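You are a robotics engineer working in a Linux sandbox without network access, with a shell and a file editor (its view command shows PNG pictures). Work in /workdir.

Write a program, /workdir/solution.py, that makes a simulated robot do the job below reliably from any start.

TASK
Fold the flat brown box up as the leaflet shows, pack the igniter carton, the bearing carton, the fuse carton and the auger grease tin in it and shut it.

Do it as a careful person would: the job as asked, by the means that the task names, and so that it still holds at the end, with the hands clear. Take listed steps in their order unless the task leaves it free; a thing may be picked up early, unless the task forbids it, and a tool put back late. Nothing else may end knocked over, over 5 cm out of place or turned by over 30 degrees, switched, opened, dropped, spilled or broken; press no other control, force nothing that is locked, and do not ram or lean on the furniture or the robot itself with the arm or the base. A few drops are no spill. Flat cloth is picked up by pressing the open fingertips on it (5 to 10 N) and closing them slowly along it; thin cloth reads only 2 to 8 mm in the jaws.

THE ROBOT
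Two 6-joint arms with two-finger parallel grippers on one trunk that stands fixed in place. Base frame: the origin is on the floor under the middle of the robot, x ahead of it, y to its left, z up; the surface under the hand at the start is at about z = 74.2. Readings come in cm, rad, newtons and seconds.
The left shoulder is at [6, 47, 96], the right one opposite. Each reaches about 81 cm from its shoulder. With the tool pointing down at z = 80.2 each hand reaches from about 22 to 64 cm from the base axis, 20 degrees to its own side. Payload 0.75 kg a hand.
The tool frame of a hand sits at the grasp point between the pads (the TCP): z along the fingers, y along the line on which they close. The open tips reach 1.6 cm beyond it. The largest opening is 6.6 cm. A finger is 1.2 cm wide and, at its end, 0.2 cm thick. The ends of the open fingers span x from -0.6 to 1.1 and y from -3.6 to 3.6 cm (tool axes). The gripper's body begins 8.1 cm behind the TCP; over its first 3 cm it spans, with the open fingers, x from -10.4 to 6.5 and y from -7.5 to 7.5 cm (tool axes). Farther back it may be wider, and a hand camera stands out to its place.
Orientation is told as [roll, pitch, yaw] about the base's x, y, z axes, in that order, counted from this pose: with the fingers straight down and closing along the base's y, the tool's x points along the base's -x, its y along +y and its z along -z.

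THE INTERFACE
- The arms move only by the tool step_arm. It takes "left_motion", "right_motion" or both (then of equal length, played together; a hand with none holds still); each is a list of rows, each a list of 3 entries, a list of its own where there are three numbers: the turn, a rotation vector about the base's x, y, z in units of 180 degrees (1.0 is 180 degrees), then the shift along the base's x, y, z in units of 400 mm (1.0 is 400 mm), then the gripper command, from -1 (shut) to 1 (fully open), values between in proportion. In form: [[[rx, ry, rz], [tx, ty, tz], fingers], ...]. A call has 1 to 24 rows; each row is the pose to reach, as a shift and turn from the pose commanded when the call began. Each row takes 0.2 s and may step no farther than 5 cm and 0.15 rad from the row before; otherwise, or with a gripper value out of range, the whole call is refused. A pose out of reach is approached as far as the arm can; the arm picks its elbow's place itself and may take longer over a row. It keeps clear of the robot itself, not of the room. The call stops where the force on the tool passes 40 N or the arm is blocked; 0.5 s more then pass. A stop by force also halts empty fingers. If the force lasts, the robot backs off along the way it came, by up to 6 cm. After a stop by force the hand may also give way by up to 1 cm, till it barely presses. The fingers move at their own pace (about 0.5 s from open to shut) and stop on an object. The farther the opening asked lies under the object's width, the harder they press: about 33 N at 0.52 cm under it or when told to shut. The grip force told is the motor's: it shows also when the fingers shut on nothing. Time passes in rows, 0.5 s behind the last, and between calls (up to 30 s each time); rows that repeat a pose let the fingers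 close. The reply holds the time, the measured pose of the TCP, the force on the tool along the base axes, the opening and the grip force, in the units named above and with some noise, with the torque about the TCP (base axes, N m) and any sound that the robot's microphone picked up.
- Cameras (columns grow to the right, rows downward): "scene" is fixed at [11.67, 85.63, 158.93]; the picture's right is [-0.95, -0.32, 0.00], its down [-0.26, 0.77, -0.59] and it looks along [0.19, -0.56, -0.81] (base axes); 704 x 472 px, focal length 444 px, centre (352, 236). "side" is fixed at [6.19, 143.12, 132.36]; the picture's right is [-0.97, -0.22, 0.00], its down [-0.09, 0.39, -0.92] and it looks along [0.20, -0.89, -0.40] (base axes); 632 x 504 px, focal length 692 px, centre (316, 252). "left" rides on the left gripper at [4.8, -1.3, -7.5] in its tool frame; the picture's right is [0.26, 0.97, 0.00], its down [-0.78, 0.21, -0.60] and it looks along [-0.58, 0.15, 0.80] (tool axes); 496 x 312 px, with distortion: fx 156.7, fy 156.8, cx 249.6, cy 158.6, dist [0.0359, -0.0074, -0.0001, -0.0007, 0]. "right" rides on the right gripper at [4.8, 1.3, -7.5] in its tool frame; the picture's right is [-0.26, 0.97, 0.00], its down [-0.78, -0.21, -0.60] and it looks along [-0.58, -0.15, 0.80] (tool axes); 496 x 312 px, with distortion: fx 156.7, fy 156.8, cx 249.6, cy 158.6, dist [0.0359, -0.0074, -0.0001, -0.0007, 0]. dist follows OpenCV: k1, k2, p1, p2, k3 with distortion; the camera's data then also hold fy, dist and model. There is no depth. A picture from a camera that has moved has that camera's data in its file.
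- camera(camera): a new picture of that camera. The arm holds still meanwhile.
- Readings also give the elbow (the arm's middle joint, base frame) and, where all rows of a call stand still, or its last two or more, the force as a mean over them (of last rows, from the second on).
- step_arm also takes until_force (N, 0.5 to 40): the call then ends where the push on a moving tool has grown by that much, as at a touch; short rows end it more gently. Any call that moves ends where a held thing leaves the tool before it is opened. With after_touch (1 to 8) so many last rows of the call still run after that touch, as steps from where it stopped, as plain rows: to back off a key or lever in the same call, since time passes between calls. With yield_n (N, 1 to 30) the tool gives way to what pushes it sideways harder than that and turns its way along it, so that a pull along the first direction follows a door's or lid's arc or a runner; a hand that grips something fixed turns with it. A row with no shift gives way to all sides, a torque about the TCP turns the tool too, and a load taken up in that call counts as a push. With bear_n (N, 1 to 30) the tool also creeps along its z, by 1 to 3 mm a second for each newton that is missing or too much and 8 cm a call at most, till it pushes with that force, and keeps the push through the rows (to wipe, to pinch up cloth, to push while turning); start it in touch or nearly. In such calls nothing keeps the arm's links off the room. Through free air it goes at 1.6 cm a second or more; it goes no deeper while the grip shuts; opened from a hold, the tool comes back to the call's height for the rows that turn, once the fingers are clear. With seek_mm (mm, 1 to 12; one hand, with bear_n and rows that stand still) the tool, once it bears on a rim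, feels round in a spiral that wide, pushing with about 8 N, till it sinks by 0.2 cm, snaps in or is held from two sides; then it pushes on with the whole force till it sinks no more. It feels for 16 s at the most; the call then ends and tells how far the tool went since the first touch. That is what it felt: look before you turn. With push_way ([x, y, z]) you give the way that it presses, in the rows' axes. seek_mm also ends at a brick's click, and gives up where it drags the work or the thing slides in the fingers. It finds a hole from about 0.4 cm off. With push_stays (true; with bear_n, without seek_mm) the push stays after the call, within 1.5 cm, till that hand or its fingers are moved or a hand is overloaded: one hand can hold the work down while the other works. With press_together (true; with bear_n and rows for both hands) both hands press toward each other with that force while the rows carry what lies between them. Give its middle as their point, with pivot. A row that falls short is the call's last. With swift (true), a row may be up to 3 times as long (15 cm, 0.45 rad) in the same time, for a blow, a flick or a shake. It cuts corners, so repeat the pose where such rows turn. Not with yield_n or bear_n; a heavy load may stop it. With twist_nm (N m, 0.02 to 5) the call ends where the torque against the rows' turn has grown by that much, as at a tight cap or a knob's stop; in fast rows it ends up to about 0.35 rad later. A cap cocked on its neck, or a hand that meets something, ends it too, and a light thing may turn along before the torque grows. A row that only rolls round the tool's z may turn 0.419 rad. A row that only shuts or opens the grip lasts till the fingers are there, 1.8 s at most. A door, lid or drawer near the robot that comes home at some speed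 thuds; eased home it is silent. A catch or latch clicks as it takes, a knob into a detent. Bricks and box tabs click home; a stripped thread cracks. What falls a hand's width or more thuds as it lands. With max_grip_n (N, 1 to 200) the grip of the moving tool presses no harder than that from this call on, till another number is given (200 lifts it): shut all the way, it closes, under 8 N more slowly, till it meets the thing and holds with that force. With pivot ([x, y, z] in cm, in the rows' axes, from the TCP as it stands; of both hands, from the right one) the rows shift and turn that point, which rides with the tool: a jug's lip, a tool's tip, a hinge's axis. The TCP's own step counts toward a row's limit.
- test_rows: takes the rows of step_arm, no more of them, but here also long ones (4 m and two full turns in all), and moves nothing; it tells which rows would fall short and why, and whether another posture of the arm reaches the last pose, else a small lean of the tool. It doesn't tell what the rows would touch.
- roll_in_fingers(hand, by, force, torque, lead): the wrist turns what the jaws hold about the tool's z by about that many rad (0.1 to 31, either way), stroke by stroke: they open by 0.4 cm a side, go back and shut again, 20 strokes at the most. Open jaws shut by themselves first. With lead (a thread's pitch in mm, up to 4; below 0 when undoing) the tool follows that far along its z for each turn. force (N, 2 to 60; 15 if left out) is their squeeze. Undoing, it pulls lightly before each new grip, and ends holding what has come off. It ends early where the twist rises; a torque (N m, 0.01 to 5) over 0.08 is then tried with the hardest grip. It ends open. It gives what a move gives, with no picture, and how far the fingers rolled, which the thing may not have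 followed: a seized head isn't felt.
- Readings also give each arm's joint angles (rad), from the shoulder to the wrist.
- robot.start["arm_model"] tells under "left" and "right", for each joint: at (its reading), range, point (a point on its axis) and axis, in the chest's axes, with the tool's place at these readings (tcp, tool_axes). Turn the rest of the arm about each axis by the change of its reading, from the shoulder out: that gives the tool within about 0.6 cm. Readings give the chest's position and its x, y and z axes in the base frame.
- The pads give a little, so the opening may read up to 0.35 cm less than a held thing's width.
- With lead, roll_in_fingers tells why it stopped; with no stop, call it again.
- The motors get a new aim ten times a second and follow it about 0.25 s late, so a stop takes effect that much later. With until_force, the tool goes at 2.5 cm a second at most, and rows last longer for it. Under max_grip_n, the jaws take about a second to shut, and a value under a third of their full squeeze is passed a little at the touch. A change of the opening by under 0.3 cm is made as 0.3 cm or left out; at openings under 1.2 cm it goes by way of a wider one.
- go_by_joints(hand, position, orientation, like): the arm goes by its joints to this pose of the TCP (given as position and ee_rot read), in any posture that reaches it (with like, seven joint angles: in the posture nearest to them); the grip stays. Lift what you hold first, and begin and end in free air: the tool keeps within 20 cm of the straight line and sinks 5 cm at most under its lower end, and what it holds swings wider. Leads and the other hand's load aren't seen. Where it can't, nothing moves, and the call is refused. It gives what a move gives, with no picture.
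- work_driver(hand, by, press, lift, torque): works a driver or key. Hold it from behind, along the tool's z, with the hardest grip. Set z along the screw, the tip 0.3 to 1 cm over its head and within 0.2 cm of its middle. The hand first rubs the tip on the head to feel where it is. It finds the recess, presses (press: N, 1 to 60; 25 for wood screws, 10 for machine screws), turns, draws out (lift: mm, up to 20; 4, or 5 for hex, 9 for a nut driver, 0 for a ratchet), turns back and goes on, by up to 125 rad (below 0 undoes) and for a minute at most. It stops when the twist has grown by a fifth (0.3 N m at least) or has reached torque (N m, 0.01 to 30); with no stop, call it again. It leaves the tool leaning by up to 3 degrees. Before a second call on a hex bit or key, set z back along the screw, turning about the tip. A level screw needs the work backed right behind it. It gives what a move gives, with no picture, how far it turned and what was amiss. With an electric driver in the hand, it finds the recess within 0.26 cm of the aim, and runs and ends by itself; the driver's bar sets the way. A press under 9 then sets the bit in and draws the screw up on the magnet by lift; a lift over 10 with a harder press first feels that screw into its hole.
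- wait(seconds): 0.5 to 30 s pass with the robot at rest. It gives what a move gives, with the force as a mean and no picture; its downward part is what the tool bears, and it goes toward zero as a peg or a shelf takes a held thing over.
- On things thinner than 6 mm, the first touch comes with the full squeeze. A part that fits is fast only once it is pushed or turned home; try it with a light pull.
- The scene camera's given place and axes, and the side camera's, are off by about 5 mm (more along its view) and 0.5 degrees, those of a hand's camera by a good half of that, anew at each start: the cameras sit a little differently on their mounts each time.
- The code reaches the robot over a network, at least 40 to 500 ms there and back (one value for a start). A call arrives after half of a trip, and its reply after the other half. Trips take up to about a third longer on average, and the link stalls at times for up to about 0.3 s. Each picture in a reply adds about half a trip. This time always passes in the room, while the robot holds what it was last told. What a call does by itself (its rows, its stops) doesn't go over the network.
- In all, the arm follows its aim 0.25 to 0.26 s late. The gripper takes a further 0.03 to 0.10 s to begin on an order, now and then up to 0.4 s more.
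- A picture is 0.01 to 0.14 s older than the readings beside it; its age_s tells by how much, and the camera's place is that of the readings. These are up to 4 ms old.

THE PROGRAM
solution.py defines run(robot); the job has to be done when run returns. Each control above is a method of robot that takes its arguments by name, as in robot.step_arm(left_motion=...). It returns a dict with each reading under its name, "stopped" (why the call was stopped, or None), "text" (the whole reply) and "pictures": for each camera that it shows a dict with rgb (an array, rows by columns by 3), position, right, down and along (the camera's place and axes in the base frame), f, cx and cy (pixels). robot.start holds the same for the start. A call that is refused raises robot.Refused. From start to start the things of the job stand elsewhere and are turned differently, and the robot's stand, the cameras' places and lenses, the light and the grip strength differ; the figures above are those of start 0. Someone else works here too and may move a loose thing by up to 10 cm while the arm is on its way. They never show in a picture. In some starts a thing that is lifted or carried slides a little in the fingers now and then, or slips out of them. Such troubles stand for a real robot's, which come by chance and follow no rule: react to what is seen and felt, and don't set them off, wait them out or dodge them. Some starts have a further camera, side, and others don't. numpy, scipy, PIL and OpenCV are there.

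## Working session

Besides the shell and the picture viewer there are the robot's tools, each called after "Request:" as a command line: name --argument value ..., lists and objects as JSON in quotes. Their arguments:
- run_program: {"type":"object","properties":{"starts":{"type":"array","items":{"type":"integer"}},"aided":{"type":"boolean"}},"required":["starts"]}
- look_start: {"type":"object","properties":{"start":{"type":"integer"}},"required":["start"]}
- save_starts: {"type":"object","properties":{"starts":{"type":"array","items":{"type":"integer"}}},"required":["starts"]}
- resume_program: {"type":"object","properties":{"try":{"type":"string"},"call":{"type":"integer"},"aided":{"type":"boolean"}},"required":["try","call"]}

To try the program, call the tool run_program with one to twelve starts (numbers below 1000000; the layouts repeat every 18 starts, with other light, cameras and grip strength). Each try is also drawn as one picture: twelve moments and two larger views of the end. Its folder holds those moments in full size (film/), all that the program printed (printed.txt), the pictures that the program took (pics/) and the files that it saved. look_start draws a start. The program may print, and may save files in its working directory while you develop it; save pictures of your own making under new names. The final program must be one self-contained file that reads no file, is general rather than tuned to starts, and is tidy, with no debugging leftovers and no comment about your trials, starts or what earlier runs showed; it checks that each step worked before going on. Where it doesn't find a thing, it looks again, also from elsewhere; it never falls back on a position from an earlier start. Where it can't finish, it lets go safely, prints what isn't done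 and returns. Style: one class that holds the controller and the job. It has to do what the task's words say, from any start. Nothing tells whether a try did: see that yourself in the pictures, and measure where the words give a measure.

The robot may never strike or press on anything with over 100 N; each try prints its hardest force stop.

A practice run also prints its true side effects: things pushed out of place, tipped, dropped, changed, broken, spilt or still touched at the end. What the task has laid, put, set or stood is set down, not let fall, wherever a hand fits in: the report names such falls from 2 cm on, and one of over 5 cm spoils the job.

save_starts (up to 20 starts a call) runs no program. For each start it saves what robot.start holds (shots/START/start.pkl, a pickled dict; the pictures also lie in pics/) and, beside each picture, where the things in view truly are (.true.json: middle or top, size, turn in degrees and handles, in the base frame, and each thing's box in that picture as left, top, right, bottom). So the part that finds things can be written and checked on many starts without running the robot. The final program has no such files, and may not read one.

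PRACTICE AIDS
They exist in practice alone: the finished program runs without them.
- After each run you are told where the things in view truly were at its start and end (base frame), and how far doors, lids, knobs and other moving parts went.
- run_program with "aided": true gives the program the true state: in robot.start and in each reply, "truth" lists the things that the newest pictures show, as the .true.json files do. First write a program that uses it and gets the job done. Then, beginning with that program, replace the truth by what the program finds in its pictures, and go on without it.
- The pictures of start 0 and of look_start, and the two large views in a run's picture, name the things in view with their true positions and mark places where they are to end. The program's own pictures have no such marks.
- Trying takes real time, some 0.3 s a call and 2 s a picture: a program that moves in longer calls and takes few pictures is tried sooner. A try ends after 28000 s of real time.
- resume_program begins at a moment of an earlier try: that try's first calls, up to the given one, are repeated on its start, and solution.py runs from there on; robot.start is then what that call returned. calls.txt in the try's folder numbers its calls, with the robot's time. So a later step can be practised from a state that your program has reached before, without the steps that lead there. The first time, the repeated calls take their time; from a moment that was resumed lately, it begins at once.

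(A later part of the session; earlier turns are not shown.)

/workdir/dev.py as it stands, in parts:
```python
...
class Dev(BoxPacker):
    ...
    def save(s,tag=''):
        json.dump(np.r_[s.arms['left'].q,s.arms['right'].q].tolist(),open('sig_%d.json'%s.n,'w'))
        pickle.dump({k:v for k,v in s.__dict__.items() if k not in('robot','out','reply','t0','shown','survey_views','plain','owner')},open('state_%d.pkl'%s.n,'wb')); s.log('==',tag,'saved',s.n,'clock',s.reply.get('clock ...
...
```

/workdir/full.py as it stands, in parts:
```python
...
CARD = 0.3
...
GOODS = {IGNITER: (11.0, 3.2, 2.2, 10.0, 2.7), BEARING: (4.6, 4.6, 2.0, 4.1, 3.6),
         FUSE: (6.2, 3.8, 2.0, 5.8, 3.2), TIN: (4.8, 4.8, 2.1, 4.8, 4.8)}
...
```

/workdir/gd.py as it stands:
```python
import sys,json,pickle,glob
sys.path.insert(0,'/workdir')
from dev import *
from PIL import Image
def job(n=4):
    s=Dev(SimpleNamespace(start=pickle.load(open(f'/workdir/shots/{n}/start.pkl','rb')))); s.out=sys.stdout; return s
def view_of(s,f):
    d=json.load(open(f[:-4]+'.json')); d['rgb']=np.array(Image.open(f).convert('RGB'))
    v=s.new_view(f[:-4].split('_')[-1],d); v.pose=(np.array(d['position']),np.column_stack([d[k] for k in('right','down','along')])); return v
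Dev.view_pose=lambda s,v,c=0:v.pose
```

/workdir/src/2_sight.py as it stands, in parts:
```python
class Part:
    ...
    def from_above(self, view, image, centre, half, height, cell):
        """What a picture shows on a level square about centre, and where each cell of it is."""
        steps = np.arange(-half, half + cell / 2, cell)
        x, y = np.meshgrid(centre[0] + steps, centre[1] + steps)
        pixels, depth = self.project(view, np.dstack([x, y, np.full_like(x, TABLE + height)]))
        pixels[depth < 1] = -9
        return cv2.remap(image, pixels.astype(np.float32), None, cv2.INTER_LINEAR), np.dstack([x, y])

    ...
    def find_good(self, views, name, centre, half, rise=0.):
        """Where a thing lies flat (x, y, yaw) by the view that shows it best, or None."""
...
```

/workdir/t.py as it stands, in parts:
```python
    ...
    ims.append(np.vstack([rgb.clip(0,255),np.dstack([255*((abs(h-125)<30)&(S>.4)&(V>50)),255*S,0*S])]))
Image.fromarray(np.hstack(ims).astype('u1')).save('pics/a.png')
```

View /workdir/runs/094_start141/film.png

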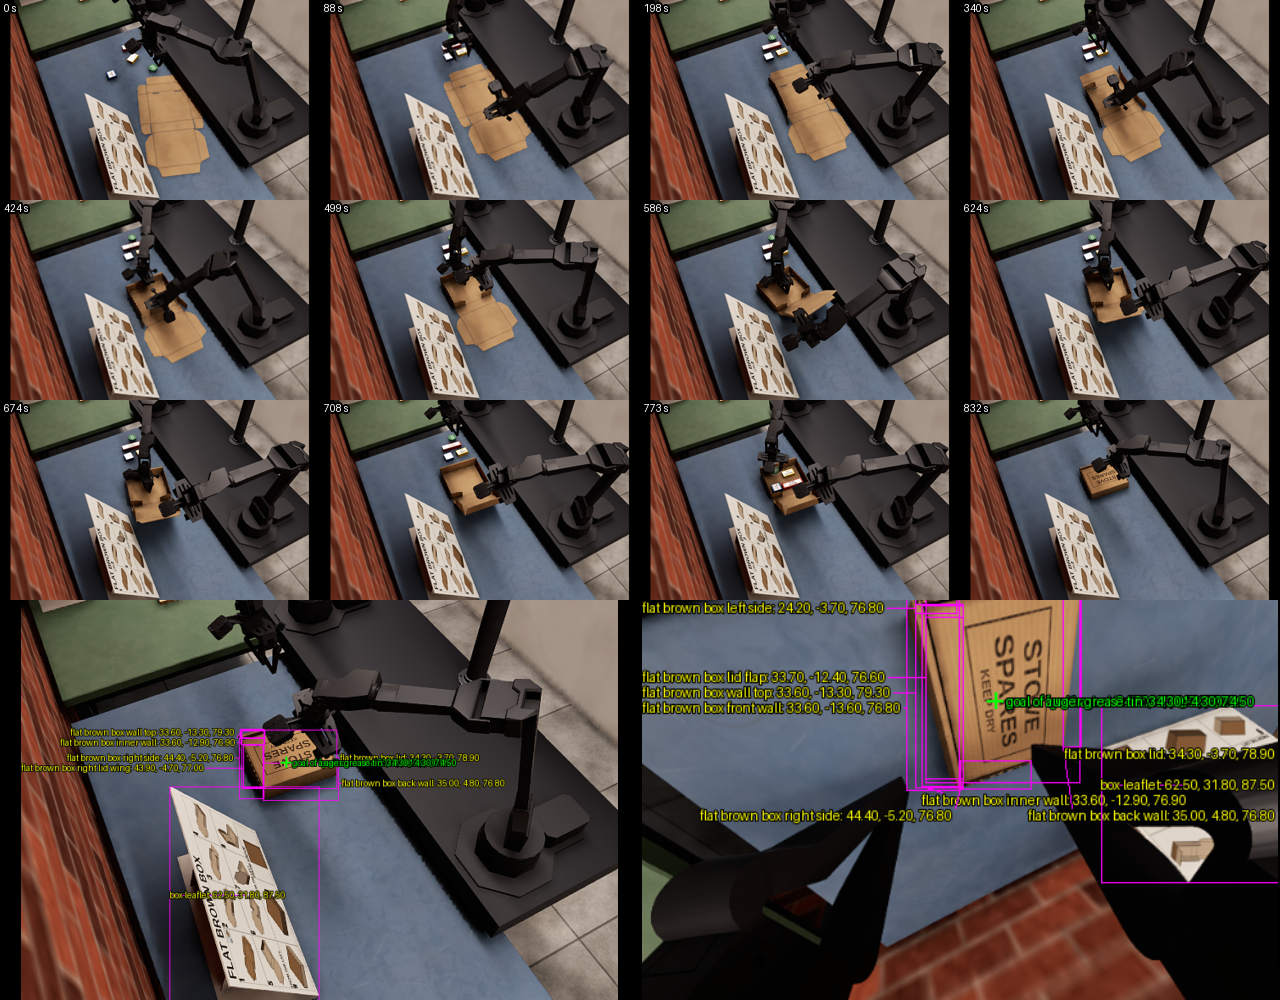

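```bash
cd /workdir; cat > packed.py <<'E'
from gd import *
s=job(); s.table=np.float32([(20,-60),(80,-60),(80,60),(20,60)])
ims=[]
for d in sorted(glob.glob(f'runs/{sys.argv[1]}_start*')):
    fs=sorted(glob.glob(f'{d}/pics/*right.png'),key=lambda f:int(f.split('/')[-1].split('_')[0]))[::-1][:16]
    best=(-1,)
    for f in fs:
        v=view_of(s,f); s.goods={}
        n=sum(s.find_good([v],name,(34,-5),13,CARD) is not None for name in GOODS)
        if n>best[0]: best=(n,f,v)
        if n==4: break
    n,f,v=best; print(d,n,f[-14:])
    rgb,_=s.from_above(v,v.rgb,(33,-5),15,2.3,.1); im=np.ascontiguousarray((255*(rgb/255).clip(0,1)**.7).astype('u1')[::-1])
    cv2.putText(im,d.split('start')[1],(4,20),0,.7,(255,0,255),2); ims.append(im)
while len(ims)%4: ims.append(0*ims[0])
Image.fromarray(np.vstack([np.hstack(ims[i:i+4]) for i in range(0,len(ims),4)])).save('pics/a.png')
E
python3 packed.py 094
python3 - <<'E'
import itertools
for k in (142,141,145,149,150,151):
    c=[l.split() for l in open(f'/workdir/runs/094_start{k}/calls.txt')]
    o=[];i=0
    for kind,g in itertools.groupby(c,key=lambda l:l[-1]):
        g=list(g)
        if kind=='step_arm' and len(g)>=5: o.append(f'{g[0][0]}:{len(g)}')
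    print(k,' '.join(o))
E
```

```text
runs/094_start141 4 /627_right.png
runs/094_start142 4 /647_right.png
runs/094_start143 3 /661_right.png
runs/094_start144 4 /731_right.png
runs/094_start145 4 /696_right.png
runs/094_start146 4 /640_right.png
runs/094_start147 4 /727_right.png
runs/094_start148 3 /639_right.png
runs/094_start149 4 /706_right.png
runs/094_start150 3 /666_right.png
runs/094_start151 4 /659_right.png
runs/094_start152 4 /663_right.png
142 23:7 35:7 47:6 79:24 111:10 136:6 150:24 182:9 204:6 225:6 239:6 255:10 280:27 315:6 336:6 350:6 365:9 377:8 393:6 414:9 431:11 450:9 467:6 488:10 506:10 524:7 539:6 559:5 575:5 592:5 608:5 620:7 631:9
141 17:7 29:7 41:7 53:6 85:24 117:10 142:6 156:24 188:9 212:6 233:6 247:6 263:10 288:17 313:6 334:6 348:6 363:9 375:8 391:6 412:8 428:11 447:6 468:8 484:12 504:7 519:6 539:5 555:5 571:5 587:5 599:6 609:9
145 17:7 29:6 43:6 57:6 89:24 121:24 153:10 178:6 192:24 224:9 248:6 269:6 283:6 299:10 324:17 356:10 374:6 395:6 409:6 424:9 436:8 452:6 473:9 490:11 509:6 530:8 546:11 565:7 580:6 606:5 622:5 638:5 654:5 666:6 676:9
149 17:7 29:7 41:7 53:7 65:6 79:6 111:24 143:10 168:6 182:12 202:24 234:25 267:9 291:6 312:6 326:6 342:10 367:17 392:6 413:6 427:6 442:9 454:8 470:6 491:8 507:12 527:6 548:9 565:10 583:7 598:6 618:5 634:5 650:5 666:5 678:6 688:9
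150 17:7 29:7 41:7 53:7 65:6 97:24 129:10 154:6 168:24 200:9 224:6 245:6 259:6 275:10 300:17 332:10 350:6 371:6 385:6 400:9 412:8 428:6 449:9 466:10 484:6 505:8 521:10 539:7 554:6 574:5 590:5 606:5 622:5 634:6 644:9
151 17:7 29:7 41:7 53:7 65:9 82:6 114:24 146:10 171:6 185:24 217:9 241:6 262:6 276:6 292:10 317:22 347:6 368:6 382:6 397:9 409:8 425:6 446:8 462:11 481:6 502:8 518:11 537:7 552:6 572:5 588:5 604:5 620:5 632:6 642:9
```

View /workdir/pics/a.png

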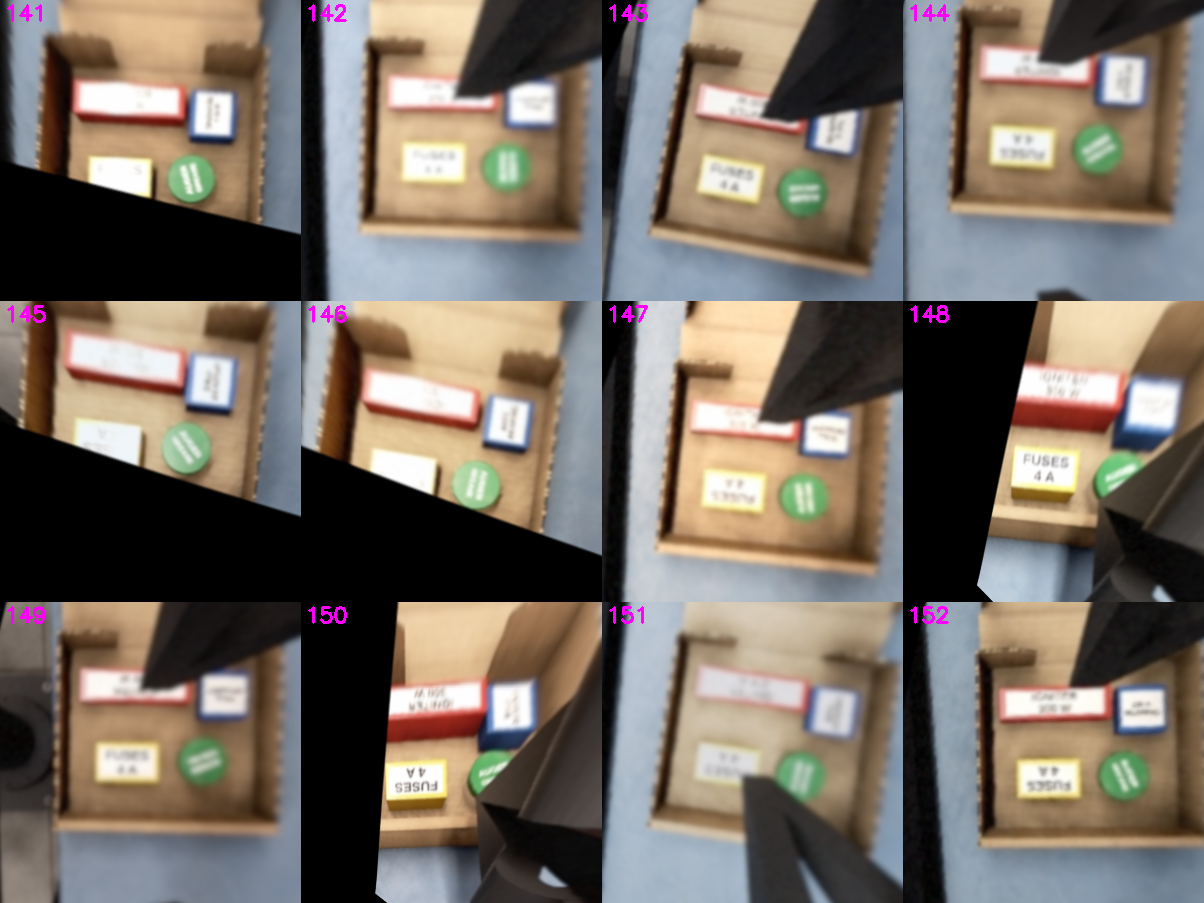

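```bash
cd /workdir; cp shim.py solution.py; cat shim.py
```

```text
import sys; sys.path.insert(0,'/workdir')
from dev import *
def run(robot):
    Dev(robot).dev('auto').everything()
```

Request:
run_program --starts '[141,145,149,150,151]' --aided true

```text
start 141: the program ran to its end; ended at 871 s after 656 calls; force stops 1, the hardest at 40 N; side effects: none; picture: runs/095_start141/film.png
truly, at the start (base frame, cm): flat brown box middle [30.1, 15.9, 74.3], turned -20.0 degrees; igniter carton middle [30.1, -29.9, 75.3], turned -5.0 degrees; flat brown box inside top [30.2, 16.1, 74.5], turned -20.0 degrees; bearing carton middle [48.4, -15.2, 75.2], turned -91.0 degrees; fuse carton middle [33.4, -21.0, 75.2], turned 32.0 degrees; auger grease tin middle [26.5, -9.1, 75.3], turned 95.0 degrees; flat brown box right side middle [42.0, 11.6, 74.3], turned to 0.0 degrees (shut 90.0, open 0.0); flat brown box front wall middle [26.1, 5.0, 74.3], turned to -0.0 degrees (shut 90.0, open 0.0); flat brown box right front ear middle [37.9, 0.6, 74.3], turned to -0.0 degrees (shut 90.0, open 0.0); flat brown box wall top middle [25.2, 2.4, 74.3], turned to -0.0 degrees (shut 90.0, open 0.0); flat brown box inner wall middle [24.2, -0.2, 74.3], turned to 0.0 degrees (shut 90.0, open 0.0); flat brown box right back ear middle [46.0, 22.5, 74.3], turned to 0.0 degrees (shut 90.0, open 0.0); flat brown box back wall middle [34.1, 26.8, 74.3], turned to -0.0 degrees (shut 90.0, open 0.0); flat brown box left side middle [18.3, 20.3, 74.3], turned to 0.0 degrees (shut 90.0, open 0.0); flat brown box left back ear middle [22.3, 31.1, 74.3], turned to 0.0 degrees (shut 90.0, open 0.0); flat brown box lid middle [38.0, 37.3, 74.3], turned to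 0.0 degrees (shut 90.0, open 0.0)
truly, at the end (base frame, cm): flat brown box inside top [34.3, -4.2, 74.5], turned -5.0 degrees; flat brown box wall top middle [33.6, -13.2, 79.3], turned to 88.0 degrees (shut 90.0, open 0.0); flat brown box front wall middle [33.5, -13.5, 76.8], turned to 89.4 degrees (shut 90.0, open 0.0); flat brown box inner wall middle [33.6, -12.8, 76.9], turned to 91.1 degrees (shut 90.0, open 0.0); flat brown box lid flap middle [33.6, -12.3, 76.6], turned to 85.1 degrees (shut 90.0, open 0.0); flat brown box back wall middle [35.1, 4.9, 76.8], turned to 87.6 degrees (shut 90.0, open 0.0); flat brown box lid middle [34.4, -3.6, 78.9], turned to 94.6 degrees (shut 90.0, open 0.0); flat brown box left side middle [24.2, -3.5, 76.8], turned to 90.6 degrees (shut 90.0, open 0.0); flat brown box right lid wing middle [43.8, -4.7, 77.0], turned to 96.1 degrees (shut 90.0, open 0.0); flat brown box right side middle [44.4, -5.2, 76.8], turned to 90.6 degrees (shut 90.0, open 0.0); box leaflet middle [62.5, 31.8, 87.5], turned -96.0 degrees
truly, parts that move: flat brown box right side turns from 90 (shut) to 0 (open) degrees: 0 at the start, 0 to 147.3 on the way, 90.6 at the end; flat brown box front wall turns from 90 (shut) to 0 (open) degrees: -0 at the start, -0.5 to 90.3 on the way, 89.4 at the end; flat brown box right front ear turns from 90 (shut) to 0 (open) degrees: -0 at the start, -30.6 to 156.8 on the way, 89.6 at the end; flat brown box wall top turns from 90 (shut) to 0 (open) degrees: -0 at the start, -0 to 97.5 on the way, 88 at the end; flat brown box inner wall turns from 90 (shut) to 0 (open) degrees: 0 at the start, 0 to 110.1 on the way, 91.1 at the end; flat brown box right back ear turns from 90 (shut) to 0 (open) degrees: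 0 at the start, -30.6 to 165.1 on the way, 90 at the end; flat brown box back wall turns from 90 (shut) to 0 (open) degrees: -0 at the start, -0.5 to 90.5 on the way, 87.6 at the end; flat brown box left side turns from 90 (shut) to 0 (open) degrees: 0 at the start, 0 to 147.5 on the way, 90.6 at the end

start 145: the program ran to its end; ended at 1124 s after 632 calls; force stops 0; side effects: none; picture: runs/095_start145/film.png
truly, at the start (base frame, cm): flat brown box middle [43.3, 11.5, 74.3], turned 9.0 degrees; igniter carton middle [39.8, -28.2, 75.3], turned 156.0 degrees; flat brown box inside top [43.2, 11.7, 74.5], turned 9.0 degrees; bearing carton middle [59.5, -22.8, 75.2], turned 118.0 degrees; fuse carton middle [44.1, -19.2, 75.2], turned -176.0 degrees; auger grease tin middle [36.7, -40.7, 75.3], turned -98.0 degrees; flat brown box left front ear middle [32.8, -2.1, 74.3], turned to -0.0 degrees (shut 90.0, open 0.0); flat brown box left side middle [30.8, 9.5, 74.3], turned to 0.0 degrees (shut 90.0, open 0.0); flat brown box front wall middle [45.2, 0.1, 74.3], turned to -0.0 degrees (shut 90.0, open 0.0); flat brown box wall top middle [45.6, -2.7, 74.3], turned to -0.0 degrees (shut 90.0, open 0.0); flat brown box inner wall middle [46.1, -5.4, 74.3], turned to 0.0 degrees (shut 90.0, open 0.0); flat brown box left back ear middle [28.9, 20.9, 74.3], turned to 0.0 degrees (shut 90.0, open 0.0); flat brown box back wall middle [41.3, 23.0, 74.3], turned to -0.0 degrees (shut 90.0, open 0.0); flat brown box right front ear middle [57.6, 2.0, 74.3], turned to -0.0 degrees (shut 90.0, open 0.0); flat brown box right side middle [55.7, 13.6, 74.3], turned to 0.0 degrees (shut 90.0, open 0.0); flat brown box left lid wing middle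 [28.0, 32.4, 74.3], turned to 0.0 degrees (shut 90.0, open 0.0)
truly, at the end (base frame, cm): flat brown box middle [34.0, -4.7, 74.3], turned -4.0 degrees; flat brown box inside top [34.0, -4.5, 74.5], turned -4.0 degrees; flat brown box wall top middle [33.4, -13.6, 79.3], turned to 85.4 degrees (shut 90.0, open 0.0); flat brown box front wall middle [33.4, -13.9, 76.8], turned to 89.4 degrees (shut 90.0, open 0.0); flat brown box inner wall middle [33.4, -13.2, 76.9], turned to 93.7 degrees (shut 90.0, open 0.0); flat brown box lid flap middle [33.5, -12.7, 76.6], turned to 85.2 degrees (shut 90.0, open 0.0); flat brown box back wall middle [34.6, 4.5, 76.8], turned to 87.6 degrees (shut 90.0, open 0.0); flat brown box lid middle [34.0, -4.0, 78.9], turned to 94.6 degrees (shut 90.0, open 0.0); flat brown box left side middle [23.9, -4.1, 76.8], turned to 90.4 degrees (shut 90.0, open 0.0); flat brown box right side middle [44.1, -5.4, 76.8], turned to 90.3 degrees (shut 90.0, open 0.0); box leaflet middle [76.7, 14.2, 87.5], turned -83.0 degrees
truly, parts that move: flat brown box left front ear turns from 90 (shut) to 0 (open) degrees: -0 at the start, -45.9 to 158.3 on the way, 89.6 at the end; flat brown box left side turns from 90 (shut) to 0 (open) degrees: 0 at the start, 0 to 151 on the way, 90.4 at the end; flat brown box front wall turns from 90 (shut) to 0 (open) degrees: -0 at the start, -0 to 90.5 on the way, 89.4 at the end; flat brown box wall top turns from 90 (shut) to 0 (open) degrees: -0 at the start, -0 to 97.8 on the way, 85.4 at the end; flat brown box inner wall turns from 90 (shut) to 0 (open) degrees: 0 at the start, 0 to 110.3 on the way, 93.7 at the end; flat brown box left back ear turns from 90 (shut) to 0 (open) degrees: 0 at the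 start, -45.8 to 164.5 on the way, 89.5 at the end; flat brown box back wall turns from 90 (shut) to 0 (open) degrees: -0 at the start, -0.7 to 90.5 on the way, 87.6 at the end; flat brown box right front ear turns from 90 (shut) to 0 (open) degrees: -0 at the start, -27.9 to 158.6 on the way, 89.6 at the end

start 149: the program ran to its end; ended at 910 s after 653 calls; force stops 0; side effects: none; picture: runs/095_start149/film.png
truly, at the start (base frame, cm): flat brown box middle [47.6, 28.1, 74.3], turned 20.0 degrees; igniter carton middle [39.0, -0.2, 75.3], turned 118.0 degrees; flat brown box inside top [47.6, 28.2, 74.5], turned 20.0 degrees; bearing carton middle [51.8, -13.1, 75.2], turned 29.0 degrees; fuse carton middle [27.9, -6.9, 75.2], turned 99.0 degrees; auger grease tin middle [50.7, -1.6, 75.3], turned -59.0 degrees; socket holder middle [47.0, -81.5, 75.6], turned -90.0 degrees; flat brown box left side middle [35.8, 23.8, 74.3], turned to 0.0 degrees (shut 90.0, open 0.0); flat brown box left back ear middle [31.9, 34.7, 74.3], turned to 0.0 degrees (shut 90.0, open 0.0); flat brown box left front ear middle [39.8, 12.8, 74.3], turned to -0.0 degrees (shut 90.0, open 0.0); flat brown box back wall middle [43.7, 39.0, 74.3], turned to -0.0 degrees (shut 90.0, open 0.0); flat brown box front wall middle [51.6, 17.1, 74.3], turned to -0.0 degrees (shut 90.0, open 0.0); flat brown box wall top middle [52.5, 14.5, 74.3], turned to -0.0 degrees (shut 90.0, open 0.0); flat brown box inner wall middle [53.5, 11.9, 74.3], turned to 0.0 degrees (shut 90.0, open 0.0); flat brown box right side middle [59.5, 32.4, 74.3], turned to 0.0 degrees (shut 90.0, open 0.0); flat brown box left lid wing middle [28.9, 45.8, 74.3], turned to 0.0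 degrees (shut 90.0, open 0.0)
truly, at the end (base frame, cm): flat brown box inside top [34.2, -4.5, 74.5], turned -3.0 degrees; flat brown box wall top middle [33.7, -13.5, 79.3], turned to 88.3 degrees (shut 90.0, open 0.0); flat brown box front wall middle [33.6, -13.8, 76.8], turned to 89.4 degrees (shut 90.0, open 0.0); flat brown box inner wall middle [33.7, -13.1, 76.9], turned to 90.8 degrees (shut 90.0, open 0.0); flat brown box lid flap middle [33.7, -12.7, 76.6], turned to 85.1 degrees (shut 90.0, open 0.0); flat brown box back wall middle [34.7, 4.6, 76.8], turned to 87.6 degrees (shut 90.0, open 0.0); flat brown box lid middle [34.2, -3.9, 78.9], turned to 94.6 degrees (shut 90.0, open 0.0); flat brown box left lid wing middle [24.5, -3.7, 77.0], turned to 90.9 degrees (shut 90.0, open 0.0); flat brown box left side middle [24.1, -4.1, 76.8], turned to 90.9 degrees (shut 90.0, open 0.0); flat brown box right side middle [44.3, -5.2, 76.8], turned to 90.3 degrees (shut 90.0, open 0.0)
truly, parts that move: flat brown box left side turns from 90 (shut) to 0 (open) degrees: 0 at the start, 0 to 147 on the way, 90.9 at the end; flat brown box left back ear turns from 90 (shut) to 0 (open) degrees: 0 at the start, -28.8 to 163.6 on the way, 89.5 at the end; flat brown box left front ear turns from 90 (shut) to 0 (open) degrees: -0 at the start, -28.9 to 159.6 on the way, 89.6 at the end; flat brown box back wall turns from 90 (shut) to 0 (open) degrees: -0 at the start, -0.5 to 90.5 on the way, 87.6 at the end; flat brown box front wall turns from 90 (shut) to 0 (open) degrees: -0 at the start, -0 to 90 on the way, 89.4 at the end; flat brown box wall top turns from 90 (shut) to 0 (open) degrees: -0 at the start, -0 to 97.5 on the way, 88.3 at the end; flat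 brown box inner wall turns from 90 (shut) to 0 (open) degrees: 0 at the start, 0 to 103.4 on the way, 90.8 at the end; flat brown box right side turns from 90 (shut) to 0 (open) degrees: 0 at the start, 0 to 145.9 on the way, 90.3 at the end

start 150: the program ran to its end; ended at 879 s after 652 calls; force stops 0; side effects: none; picture: runs/095_start150/film.png
truly, at the start (base frame, cm): flat brown box middle [38.7, 18.2, 74.3], turned -11.0 degrees; igniter carton middle [28.8, -9.0, 75.3], turned -131.0 degrees; flat brown box inside top [38.7, 18.4, 74.5], turned -11.0 degrees; bearing carton middle [54.3, -9.2, 75.2], turned 97.0 degrees; fuse carton middle [47.2, -16.6, 75.2], turned 105.0 degrees; auger grease tin middle [45.0, -8.5, 75.3], turned 15.0 degrees; flat brown box back wall middle [40.8, 29.6, 74.3], turned to -0.0 degrees (shut 90.0, open 0.0); flat brown box left side middle [26.3, 20.5, 74.3], turned to 0.0 degrees (shut 90.0, open 0.0); flat brown box front wall middle [36.6, 6.8, 74.3], turned to -0.0 degrees (shut 90.0, open 0.0); flat brown box right side middle [51.1, 15.9, 74.3], turned to 0.0 degrees (shut 90.0, open 0.0); flat brown box wall top middle [36.0, 4.0, 74.3], turned to -0.0 degrees (shut 90.0, open 0.0); flat brown box left back ear middle [28.4, 31.9, 74.3], turned to 0.0 degrees (shut 90.0, open 0.0); flat brown box left front ear middle [24.1, 9.0, 74.3], turned to -0.0 degrees (shut 90.0, open 0.0); flat brown box inner wall middle [35.5, 1.3, 74.3], turned to 0.0 degrees (shut 90.0, open 0.0); flat brown box right back ear middle [53.2, 27.3, 74.3], turned to 0.0 degrees (shut 90.0, open 0.0); flat brown box right front ear middle [48.9, 4.3, 74.3], turned to -0.0 degrees (shut 90.0, open 0.0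)
truly, at the end (base frame, cm): flat brown box middle [33.8, -4.8, 74.3], turned -4.0 degrees; flat brown box inside top [33.8, -4.6, 74.5], turned -4.0 degrees; flat brown box wall top middle [33.2, -13.6, 79.3], turned to 84.7 degrees (shut 90.0, open 0.0); flat brown box front wall middle [33.2, -13.9, 76.8], turned to 89.4 degrees (shut 90.0, open 0.0); flat brown box inner wall middle [33.2, -13.2, 76.9], turned to 94.4 degrees (shut 90.0, open 0.0); flat brown box back wall middle [34.4, 4.5, 76.8], turned to 87.6 degrees (shut 90.0, open 0.0); flat brown box lid flap middle [33.3, -12.8, 76.6], turned to 85.1 degrees (shut 90.0, open 0.0); flat brown box lid middle [33.8, -4.1, 78.9], turned to 94.6 degrees (shut 90.0, open 0.0); flat brown box left lid wing middle [24.2, -3.7, 77.0], turned to 93.3 degrees (shut 90.0, open 0.0); flat brown box left side middle [23.7, -4.1, 76.8], turned to 90.2 degrees (shut 90.0, open 0.0); flat brown box right side middle [43.9, -5.4, 76.8], turned to 90.8 degrees (shut 90.0, open 0.0); box leaflet middle [69.4, 24.2, 87.5], turned -100.0 degrees
truly, parts that move: flat brown box back wall turns from 90 (shut) to 0 (open) degrees: -0 at the start, -0.7 to 90.5 on the way, 87.6 at the end; flat brown box left side turns from 90 (shut) to 0 (open) degrees: 0 at the start, 0 to 149.4 on the way, 90.2 at the end; flat brown box front wall turns from 90 (shut) to 0 (open) degrees: -0 at the start, -0.1 to 90.5 on the way, 89.4 at the end; flat brown box right side turns from 90 (shut) to 0 (open) degrees: 0 at the start, 0 to 148.2 on the way, 90.8 at the end; flat brown box wall top turns from 90 (shut) to 0 (open) degrees: -0 at the start, -0 to 97.5 on the way, 84.7 at the end; flat brown box left back ear turns from 90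 (shut) to 0 (open) degrees: 0 at the start, -39.8 to 162.2 on the way, 90 at the end; flat brown box left front ear turns from 90 (shut) to 0 (open) degrees: -0 at the start, -39.8 to 155.4 on the way, 89.6 at the end; flat brown box inner wall turns from 90 (shut) to 0 (open) degrees: 0 at the start, 0 to 110.5 on the way, 94.4 at the end

start 151: the program ran to its end; ended at 535 s after 338 calls; force stops 4, the hardest at 48 N; side effects: none; picture: runs/095_start151/film.png
truly, at the start (base frame, cm): flat brown box middle [30.8, 24.1, 74.3], turned 9.0 degrees; igniter carton middle [30.9, -3.2, 75.3], turned -84.0 degrees; flat brown box inside top [30.7, 24.2, 74.5], turned 9.0 degrees; bearing carton middle [33.1, -21.1, 75.2], turned -47.0 degrees; fuse carton middle [42.0, -1.7, 75.2], turned 94.0 degrees; auger grease tin middle [39.0, -10.4, 75.3], turned 59.0 degrees; flat brown box right side middle [43.2, 26.1, 74.3], turned to 0.0 degrees (shut 90.0, open 0.0); box leaflet middle [62.1, 31.1, 87.5], turned -88.0 degrees; flat brown box right back ear middle [41.3, 37.5, 74.3], turned to 0.0 degrees (shut 90.0, open 0.0); flat brown box right front ear middle [45.1, 14.5, 74.3], turned to -0.0 degrees (shut 90.0, open 0.0); flat brown box back wall middle [28.9, 35.5, 74.3], turned to -0.0 degrees (shut 90.0, open 0.0); flat brown box front wall middle [32.7, 12.6, 74.3], turned to -0.0 degrees (shut 90.0, open 0.0); flat brown box wall top middle [33.1, 9.8, 74.3], turned to -0.0 degrees (shut 90.0, open 0.0); flat brown box right lid wing middle [38.4, 48.7, 74.3], turned to 0.0 degrees (shut 90.0, open 0.0); flat brown box inner wall middle [33.6, 7.1, 74.3], turned to 0.0 degrees (shut 90.0, open 0.0); flat brown box lid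 middle [27.0, 46.5, 74.3], turned to 0.0 degrees (shut 90.0, open 0.0)
truly, at the end (base frame, cm): flat brown box middle [41.0, 2.8, 74.4], turned 7.0 degrees; igniter carton middle [39.0, -23.0, 75.3], turned 180.0 degrees; flat brown box inside top [41.0, 3.0, 74.5], turned 7.0 degrees; bearing carton middle [27.7, -23.3, 75.2], turned 0.0 degrees; fuse carton middle [34.6, -30.1, 75.2], turned 90.0 degrees; auger grease tin middle [27.5, -30.6, 75.3], turned 49.0 degrees; flat brown box right back ear middle [50.8, 15.4, 76.8], turned to -23.3 degrees (shut 90.0, open 0.0); flat brown box front wall middle [42.4, -8.7, 74.4], turned to 0.2 degrees (shut 90.0, open 0.0); flat brown box wall top middle [42.7, -11.5, 74.4], turned to 0.1 degrees (shut 90.0, open 0.0); flat brown box back wall middle [39.6, 14.4, 74.4], turned to -0.0 degrees (shut 90.0, open 0.0); flat brown box inner wall middle [43.1, -14.2, 74.4], turned to -0.0 degrees (shut 90.0, open 0.0); flat brown box left front ear middle [30.1, -10.3, 75.2], turned to 0.0 degrees (shut 90.0, open 0.0); flat brown box lid middle [38.3, 25.4, 74.3], turned to 0.0 degrees (shut 90.0, open 0.0); flat brown box right front ear middle [53.6, -7.3, 76.8], turned to -23.2 degrees (shut 90.0, open 0.0); flat brown box right lid wing middle [49.8, 27.1, 74.4], turned to 0.1 degrees (shut 90.0, open 0.0); flat brown box left back ear middle [27.3, 12.8, 75.3], turned to 0.3 degrees (shut 90.0, open 0.0)
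truly, parts that move: flat brown box right side turns from 90 (shut) to 0 (open) degrees: 0 at the start, 0 to 152.8 on the way, 89.6 at the end; flat brown box right back ear turns from 90 (shut) to 0 (open) degrees: 0 at the start, -50.9 to 0 on the way, -23.3 at the end; flat brown box right front ear turns from 90 (shut) to 0 (open) degrees: -0 at the start, -51 to -0 on the way, -23.2 at the end; flat brown box back wall turns from 90 (shut) to 0 (open) degrees: -0 at the start, -0.1 to 0.3 on the way, -0 at the end; flat brown box front wall turns from 90 (shut) to 0 (open) degrees: -0 at the start, -0.1 to 0.6 on the way, 0.2 at the end; flat brown box wall top turns from 90 (shut) to 0 (open) degrees: -0 at the start, -0 to 0.2 on the way, 0.1 at the end; flat brown box right lid wing turns from 90 (shut) to 0 (open) degrees: 0 at the start, -0.1 to 0.1 on the way, 0.1 at the end; flat brown box inner wall turns from 90 (shut) to 0 (open) degrees: 0 at the start, 0 to 0 on the way, -0 at the end
```

```bash
cd /workdir; cp safe_4.py solution.py; for d in runs/095_*; do echo "== $d"; grep -i "stopped\|TROUBLE\|FAILED\|MISS\|PULL" $d/log.txt | cut -c1-220; done
```

```text
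== runs/095_start141
   >> MISS 16 fuse carton z79.0 [ 33.63 -20.92  32.35] None [23.3, -20.6, 75.2]
   >> 62 stopped in row 6 (left hand): the force on the tool passed its limit at 40 N (the readings are from after the stop); the commanded pose is now the measured one
TROUBLE 62 stopped in row 6 (left hand): the force on the tool passed its limit at 40 N (the readings ['<lambda>:1793', 'drag:1247', 'move:341', 'play:66', 'play:384'] x=31.1 y=11.4 yaw=-10.2
   >> 443 stopped in row 2 (left hand): the held thing left the tool; the commanded pose is now the measured one
   >> 444 stopped in row 2 (left hand): the held thing left the tool; the commanded pose is now the measured one
   >> 462 stopped in row 3 (left hand): the held thing left the tool; the commanded pose is now the measured one
   >> 463 stopped in row 1 (left hand): the held thing left the tool; the commanded pose is now the measured one
   >> 464 stopped in row 1 (left hand): the held thing left the tool; the commanded pose is now the measured one
   >> 465 stopped in row 1 (left hand): the held thing left the tool; the commanded pose is now the measured one
   >> 519 stopped in row 4 (left hand): the held thing left the tool; the commanded pose is now the measured one
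   >> 521 stopped in row 3 (left hand): the held thing left the tool; the commanded pose is now the measured one
   >> 522 stopped in row 1 (left hand): the held thing left the tool; the commanded pose is now the measured one
   >> 523 stopped in row 1 (left hand): the held thing left the tool; the commanded pose is now the measured one
== runs/095_start145
   >> 299 stopped in row 2 (right hand): the held thing left the tool; the commanded pose is now the measured one
   >> 426 stopped in row 9 (left hand): the held thing left the tool; the commanded pose is now the measured one
   >> 442 stopped in row 4 (left hand): the held thing left the tool; the commanded pose is now the measured one
   >> 444 stopped in row 3 (left hand): the held thing left the tool; the commanded pose is now the measured one
   >> 499 stopped in row 3 (left hand): the held thing left the tool; the commanded pose is now the measured one
== runs/095_start149
   >> 321 stopped in row 2 (right hand): the held thing left the tool; the commanded pose is now the measured one
   >> 443 stopped in row 9 (left hand): the held thing left the tool; the commanded pose is now the measured one
   >> 444 stopped in row 3 (left hand): the held thing left the tool; the commanded pose is now the measured one
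   >> 461 stopped in row 3 (left hand): the held thing left the tool; the commanded pose is now the measured one
   >> 515 stopped in row 4 (left hand): the held thing left the tool; the commanded pose is now the measured one
   >> MISS 590 fuse carton z79.3 [ 26.8  -29.46 180.  ] [ 32.78 -30.2  180.  ] [32.7, -30.4, 75.2]
== runs/095_start150
   >> 43 stopped in row 7 (right hand): the held thing left the tool; the commanded pose is now the measured one
   >> 319 stopped in row 2 (right hand): the held thing left the tool; the commanded pose is now the measured one
   >> 321 stopped in row 2 (right hand): the held thing left the tool; the commanded pose is now the measured one
   >> 463 stopped in row 3 (left hand): the held thing left the tool; the commanded pose is now the measured one
   >> 465 stopped in row 3 (left hand): the held thing left the tool; the commanded pose is now the measured one
== runs/095_start151
   >> 68 stopped in row 6 (left hand): the force on the tool passed its limit at 40 N (the readings are from after the stop); the commanded pose is now the measured one
TROUBLE 68 stopped in row 6 (left hand): the force on the tool passed its limit at 40 N (the readings ['<lambda>:1793', 'drag:1247', 'move:341', 'play:66', 'play:384'] x=31.6 y=18.1 yaw=4.79
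   >> 188 stopped in row 3 (left hand): the force on the tool passed its limit at 40 N (the readings are from after the stop); the commanded pose is now the measured one
TROUBLE 188 stopped in row 3 (left hand): the force on the tool passed its limit at 40 N (the readings ['step:1381', 'break_side:1300', 'shut:1286', 'move:341', 'play:66', 'play:384'] x=40.4 y=2.8 yaw=6.17 fS=89.7 fFE=-2
   >> 222 stopped in row 1 (right hand): the held thing left the tool; the commanded pose is now the measured one
   >> 241 stopped in row 2 (right hand): the force on the tool passed its limit at 46 N (the readings are from after the stop); the commanded pose is now the measured one
TROUBLE 241 stopped in row 2 (right hand): the force on the tool passed its limit at 46 N (the reading ['step:1381', 'break_side:1305', 'move:341', 'play:66', 'play:384'] x=40.8 y=2.8 yaw=6.96 fS=89.5 fFE=-23.3 fBE=-23.3
TROUBLE 259 the near side slipped from the fingers ['step:1381', 'break_side:1301'] x=40.7 y=2.6 yaw=5.36 fS=89.5 fFE=-23.3 fBE=-23.3 nS=15
   >> 287 stopped in row 5 (right hand): the force on the tool passed its limit at 48 N (the readings are from after the stop); the commanded pose is now the measured one
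TROUBLE 287 stopped in row 5 (right hand): the force on the tool passed its limit at 48 N (the reading ['step:1381', 'break_side:1309', 'move:341', 'play:66', 'play:384'] x=41.1 y=2.5 yaw=5.07 fS=89.5 fFE=-23.3 fBE=-23.3
TROUBLE 329 the near side slipped from the fingers ['step:1381', 'break_side:1308'] x=40.5 y=2.6 yaw=6.67 fS=89.7 fFE=-23.2 fBE=-23.3 nS=44.3
FAILED RuntimeError('folding the near side did not succeed') ['<lambda>:1801', 'fold_side:1383', 'attempt:1779']
```

```bash
cd /workdir; cmp solution.py safe_4.py && echo solution is safe_4; cat src/4_sides.py; sed -n 1,94p src/1_arms.py
```

```text
solution is safe_4
class Part:
    # ---------------------------------------------------------------- shifting the box
    def station(self, x, y, clearance, stiff=0.4, box=None):
        """A place near x and y that keeps the box off the leaflet; stiff weighs a retreat toward the robot."""
        points = self.shape(np.r_[0, 0, 0, (self.box if box is None else box)[3:]])[0]
        points = points[(points[:, 0] > 9) & (points[:, 2] < TABLE + 1)][::3]

        def cost(place):
            crowding = clearance + inside(self.leaflet, points @ rot(Z, place[2]).T + place).max()
            retreat = x + 0.1 * abs(place[2]) - place[0]
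            return 3 * max(0, crowding) + stiff * max(0, retreat) + np.abs(place - (x, y, 0)) @ (0.3, 0.2, 0.06)

        return min((vec(x + dx, y + dy, yaw) for dx in np.arange(-4, 1.3, 0.25) for dy in range(-4, 3, 2)
                    for yaw in range(-6, 13, 2) if dy + yaw / 3 <= 1), key=cost)

    def stands_at(self, place, within=(2, 2, 7)):
        return np.all(np.abs(place - self.box[:3]) < within)

    def drag(self, place):
        """Slide the flat blank under the fingertips; the right hand joins in where it can reach."""
        def point(v):
            return vec(np.clip(31 - self.box[0] + v * cs(self.box[2])[1], 0, 8), v, CARD)

        def fingers(points, push=0, rise=0):
            return {hand: self.spot(at + rise * Z, tool(0) if hand == 'left' else tool(90, 25), grip=0, push=-push * Z)
                    for hand, at in points.items()}

        for patience in np.linspace(1, 2.5, 8):
            if self.stands_at(place, patience * vec(0.7, 1.5, 3)):
                return
            both = self.reaches('right', fingers({'right': point(-12)}, rise=-1)['right'])
            points = {'left': point(19), 'right': point(-12)} if both else {'left': point(4)}
            self.approach(lambda: fingers(points), gaps=(3, 0.7), max_grip_n=200)
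            gap, yaw = place - self.box[:3], self.box[2]
            self.bear(**fingers(points, 11))
            points = {hand: self.tip(hand) for hand in points}
            self.box[:2] += 1.05 * gap[:2] + 0.3 * unit(gap[:2] + 1e-6)
            self.box[2] += both * (gap[2] + np.clip(gap[2], -2, 2))
            self.move(**fingers(points, 11), step=2)
            self.move(**fingers(points, rise=4))
            self.box[:3] = place if both else np.r_[place[:2], yaw / 2]
            self.doubt[:3] = 1 + np.abs(gap) / 5 + (0, 0, 8 * (not both))
            self.look(*HANDS, tune=True)
        raise RuntimeError('the flat box does not slide into place')

    def carry(self, hand, hold, place):
        """Slide the box to a place by a wall, at the waypoint hold(grip)."""
        for _ in range(3):
            if self.stands_at(place, (0.45, 1.2, 2.5)):
                return
            self.approach(lambda: {hand: hold(4.5)}, gaps=(4, 0), height=7, max_grip_n=200)
            self.move(**{hand: hold(0)}, dwell=3)
            self.box[:3] = place
            self.move(**{hand: hold(0)}, step=2)
            self.move(**{hand: hold(4.5)}, dwell=2)
            self.move(**{hand: self.raised(hold(4.5), 4)})
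            self.look(*HANDS)

    def far_wall(self, grip):
        """The left hand's hold on the far side wall, leaning in and away from what stands beyond."""
        return self.spot((9.45, 2, 2.6), tool(90, -22, 16), grip=grip)

    # ---------------------------------------------------------------- the sides
    def break_side(self, end, slant):
        """Lift a flat side: both hands pinch from its edge to the floor, take a deeper hold in turn and bend it."""
        m = 1 if end == 'far' else -1
        pivots = {'left': vec(m * 9.1, 6, CARD), 'right': vec(m * 9.1, -6, CARD)}
        leans = {'left': ([0], [0]), 'right': ([9, 42], [25, 17 if m > 0 else 25])}

        def pinch(hands, tilt, width=None, rise=0., grip=None):
            push = np.interp(tilt, [9, 24, 42], [19, 14, 12]) * (rise == 0)
            return {hand: self.spot(pivots[hand] + rise * Z, tool(90, np.interp(tilt, *leans[hand]), m * tilt), -m * X,
                                    width or self.arms[hand].width, grip, -push * Z) for hand in hands}

        def shut(hands, force):
            self.bear(**pinch(hands, slant, OPEN))
            pivots.update({hand: self.tip(hand) for hand in hands})
            self.move(**pinch(hands, slant, 6.0, grip=4.1), max_grip_n=force, dwell=5)

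        def let_go(hand, tilt):
            self.move(**pinch([hand], tilt, rise=0.1), dwell=0)
            self.move(**pinch([hand], tilt, OPEN, 0.1, OPEN), dwell=2)

        def check(least):
            if max(self.arms[hand].width for hand in HANDS) < least:
                raise RuntimeError(f'the {end} side slipped from the fingers')

        if m < 0:
            self.carry('left', self.far_wall, self.stations['near'])
        self.approach(lambda: pinch(HANDS, slant, OPEN, grip=OPEN))
        self.expect(end + ' side', 15, 15)
        shut(HANDS, 9)
        check(5.2)
        self.move(**pinch(HANDS, 5), swing=0.04)
        for hand in sorted(HANDS, key=lambda hand: self.arms[hand].width):
            check(5.0)
            self.move(**pinch([hand], 5, OPEN, grip=OPEN), dwell=2)
            shut([hand], 11 if hand == 'left' else 13)
        for tilt in (9, 24):
            check(4.3)
            self.move(**pinch(HANDS, tilt), swing=0.05)
            for hand in HANDS:
                pivots[hand] = vec(m * (14.7 - self.arms[hand].width), pivots[hand][1], self.tip(hand)[2])
        let_go('left', 24)
        leans['left'] = [0], [-12]
        self.move(**pinch(['left'], 22, OPEN))
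        self.move(**pinch(['right'], 42), swing=0.05)
        let_go('right', 42)
        self.move(*([pinch([hand], 0, OPEN, rise)[hand] for rise in (0.3, 8)] for hand in HANDS))
        self.look(*HANDS)

    def sweep_side(self, end):
        """With the floor held down, bend a side far enough over for it to spring back upright."""
        m, name = 1 if end == 'far' else -1, end + ' side'

        def hold():
            return self.spot((0, 5, CARD), tool(-90, -35), grip=0, push=-15 * Z)

        def finger(u, height, push=(0, 0, 0)):
            R = tool(90, 28, m * np.interp(u, [10, 15], [0, 2]))
            return self.spot((m * u, -4.5, height), R, m * X, OPEN, OPEN, push)

        def beside():
            c, s = cs(self.angle(name))
            return finger(11.35 + 4.93 * c, max(0.2, 4.93 * s - 1.8))

        def bend(angle, push=0):
            c, s = cs(angle)
            r, drop = np.interp(angle, [80, 120], [4.93, 4.0]), np.interp(angle, [80, 120], [1.6, 0])
            return finger(10.15 + r * c + 0.15 * s, max(0.2 + 0.05 * push, 0.15 + r * s - 0.15 * c - drop),
                          (-m * push * (s if angle > 90 else 1), 0, push * min(c, 0)))

        def short():
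            u, _, height = self.tip('right')
            return self.overbend - np.degrees(np.arctan2(height - 0.15, m * u - 10.15))

        self.approach(lambda: {'left': hold(), 'right': beside()}, max_grip_n=200)
        self.bear(left=hold())
        self.move(right=beside(), dwell=2)
        start, top = self.angle(name), 150
        self.expect(name, 70, 25)
        self.move(right=bend(start, 6), step=0.5)
        self.move(right=[bend(angle, 6) for angle in np.linspace(start, top, int(top - start) // 6 + 2)[1:]], step=0.7)
        for _ in range(2 if m > 0 else 1):
            if short() > (1.5 if m > 0 else 3):
                top = min(top + (1.5 if m > 0 else 1.1) * short(), 172)
                self.move(right=bend(top, 6), step=0.5)
        self.move(right=self.anchored('right', bend(top, 11)))
        for _ in range(4):
            self.call('wait', seconds=2)
            if short() < -3:
                break
        self.move(right=[bend(135), bend(115), finger(13, 7)])
        self.move(left=self.here('left', 3 * Z))
        self.expect(name, 85, 10)
        ears = end + ' front ear', end + ' back ear'
        for ear in ears:
            self.expect(ear, -15, 14)
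        self.look(*HANDS)
        for ear in ears:
            self.expect(ear, min(map(self.angle, ears)), 6)
        if self.angle(name) > 65:
            self.overbend += np.clip((87.5 - self.angle(name)) / 0.7, -8, 8)

    def fold_side(self, end):
        """Stand a side wall up; each new pinch on a flat side is made at another slant."""
        name, slants, self.overbend = end + ' side', [-3, -1.5, -4.5, -2, -3.5, -2.5], 147

        def step():
            if self.angle(name) > 17:
                self.sweep_side(end)
            else:
                self.break_side(end, slants.pop())

        self.attempt(f'folding the {name}', step, lambda: self.angle(name) > 82, len(slants))
        if self.angle(name) < 85:
            self.attempt(f'straightening the {name}', step)
class Part:
    # ---------------------------------------------------------------- arm model
    def new_arm(self, hand):
        """An arm's geometry, its measured errors (offset, shift, bias), and what it has been told (goal, aim)."""
        model = self.robot.start['arm_model'][hand]
        chest = np.array(self.robot.start['chest position'])
        u, _, vt = np.linalg.svd(np.array(model['tool_axes']).T)
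        arm = SimpleNamespace(
            hand=hand, zero=np.array(model['at'])[JOINTS], limits=np.array(model['range'])[JOINTS],
            points=np.array(model['point'])[JOINTS] + chest, axes=np.array([unit(model['axis'][j]) for j in JOINTS]),
            tcp=np.array(model['tcp']) + chest, tool=u @ vt, offset=np.zeros(6), shift=np.zeros(3),
            slack=np.zeros(6), bias=np.zeros(6), push=np.zeros(3), touch=np.zeros(3), grip=OPEN,
            doubt=np.diag(np.r_[[.5] * 3, [.02] * 3, np.radians([.15, .5, .4, .2, .2, .2])] ** 2))
        self.read(arm)
        p, R = self.forward(arm, arm.q)[:2]
        arm.aim, arm.goal = (p + Z, R), arm.q
        return arm

    def read(self, arm):
        arm.q = np.array(self.reply[arm.hand + '_joint angles'])[JOINTS]
        arm.force = np.array(self.reply[arm.hand + '_ft_force'])
        arm.width, arm.elbow = self.reply[arm.hand + '_grip_width'], np.array(self.reply[arm.hand + '_elbow'])

    def forward(self, arm, q):
        """Tool position, tool axes and Jacobian at these joint angles."""
        R, t, axes, points = np.eye(3), np.zeros(3), [], []
        for axis, point, angle in zip(arm.axes, arm.points, q - arm.zero):
            axes.append(R @ axis)
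            points.append(R @ point + t)
            Q = turn(axis * angle)
            t, R = t + R @ (point - Q @ point), R @ Q
        p = R @ arm.tcp + t
        return p, R @ arm.tool, np.vstack([np.cross(axes, p - np.array(points)).T, np.array(axes).T])

    def inverse(self, arm, p, R, q):
        """Joint angles near q for a tool pose, and what is left of the error in cm."""
        weight = vec(1, 1, 1, 20, 20, 20)
        for _ in range(80):
            P, Q, J = self.forward(arm, q)
            error = weight * np.r_[p - P, rotvec(R @ Q.T)]
            if np.abs(error).max() < 2e-3:
                break
            J = J * weight[:, None]
            step = np.linalg.solve(J.T @ J + 0.05 * np.eye(6), J.T @ error)
            q = q + step * min(1, 0.3 / np.abs(step).max())
        return q, np.abs(error).max()

    def true_pose(self, arm, q=None):
        """The tool's pose with the arm's measured errors taken into account."""
        p, R, _ = self.forward(arm, (arm.q if q is None else q) + arm.offset)
        return p + arm.shift, R

    def joints_for(self, arm, p, R, near=None):
        """Motor angles that put the real tool at a pose, or None; the last joint may fall a little short."""
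        if near is None:
            wrist = p - 20 * R[:, 2] - arm.points[1]
            seed = vec(np.arctan2(wrist[1], wrist[0]) * np.sign(arm.axes[0, 2]), 0.5, 1.2, 0, 1.4, 0)
            twist = self.forward(arm, seed)[1].T @ R
            seed[5] = np.arctan2(twist[1, 0], twist[0, 0]) * np.sign(arm.axes[5] @ arm.tool[:, 2])
        else:
            seed = near + arm.offset
        q, error = self.inverse(arm, p - arm.shift, R, seed)
        q = q - arm.offset
        if near is None:
            q[5] = (q[5] + np.pi) % (2 * np.pi) - np.pi
        held = np.clip(q, arm.limits[:, 0] + 0.03, arm.limits[:, 1] - 0.03)
        in_range = np.all(held[:5] == q[:5]) and abs(held[5] - q[5]) < 0.25
        return held if in_range and error < 0.05 and q[2] > 0.3 and q[4] > 0.12 else None

    def reaches(self, hand, way):
        return self.joints_for(self.arms[hand], way.p, way.R) is not None

    def stretch(self, hand, way):
        """How far out from its shoulder a waypoint takes an arm's wrist."""
        return np.hypot(*(way.p - 20 * way.R[:, 2] - self.arms[hand].points[1])[:2])

    def lag(self, arm, q):
        """How far the motors' aim has to lead the joints, for gravity and friction."""
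        p, R, _ = self.forward(arm, q)
        out = [np.hypot(*(p - back * R[:, 2] - arm.points[1])[:2]) for back in (20, 11)]
        load = 2.75 * np.sin(q[1] + 0.197) + 0.043 * out[0] + 0.093 * out[1]
        friction = vec(.15, .13 * load, .48, .18, .22, .17)
        return arm.bias + np.radians(vec(0, -.15 * load, -.3, 0, .1, 0) + arm.slack * friction)

    def learn(self, arm, moved):
        """Kalman update of the commanded pose and the joints' sag from a stop in free air."""
        aimed = self.inverse(arm, *arm.aim, arm.q)[0]
        _, R, J = self.forward(arm, aimed)
        J[3:] = R.T @ J[3:]
        H = np.hstack([-np.linalg.inv(J), np.eye(6)])
        noise = np.radians([.1, .25, .25, .2, .2, .2]) * np.where(moved, 1, [2, 6, 3, 2, 2, 2])
        P = arm.doubt + np.diag(np.r_[[.02] * 3, [.0005] * 3, np.radians([.05, .15, .15, .1, .1, .1])] ** 2)
        gain = P @ H.T @ np.linalg.inv(H @ P @ H.T + np.diag(noise ** 2))
        change = gain @ (aimed - arm.q - self.lag(arm, arm.q))
```

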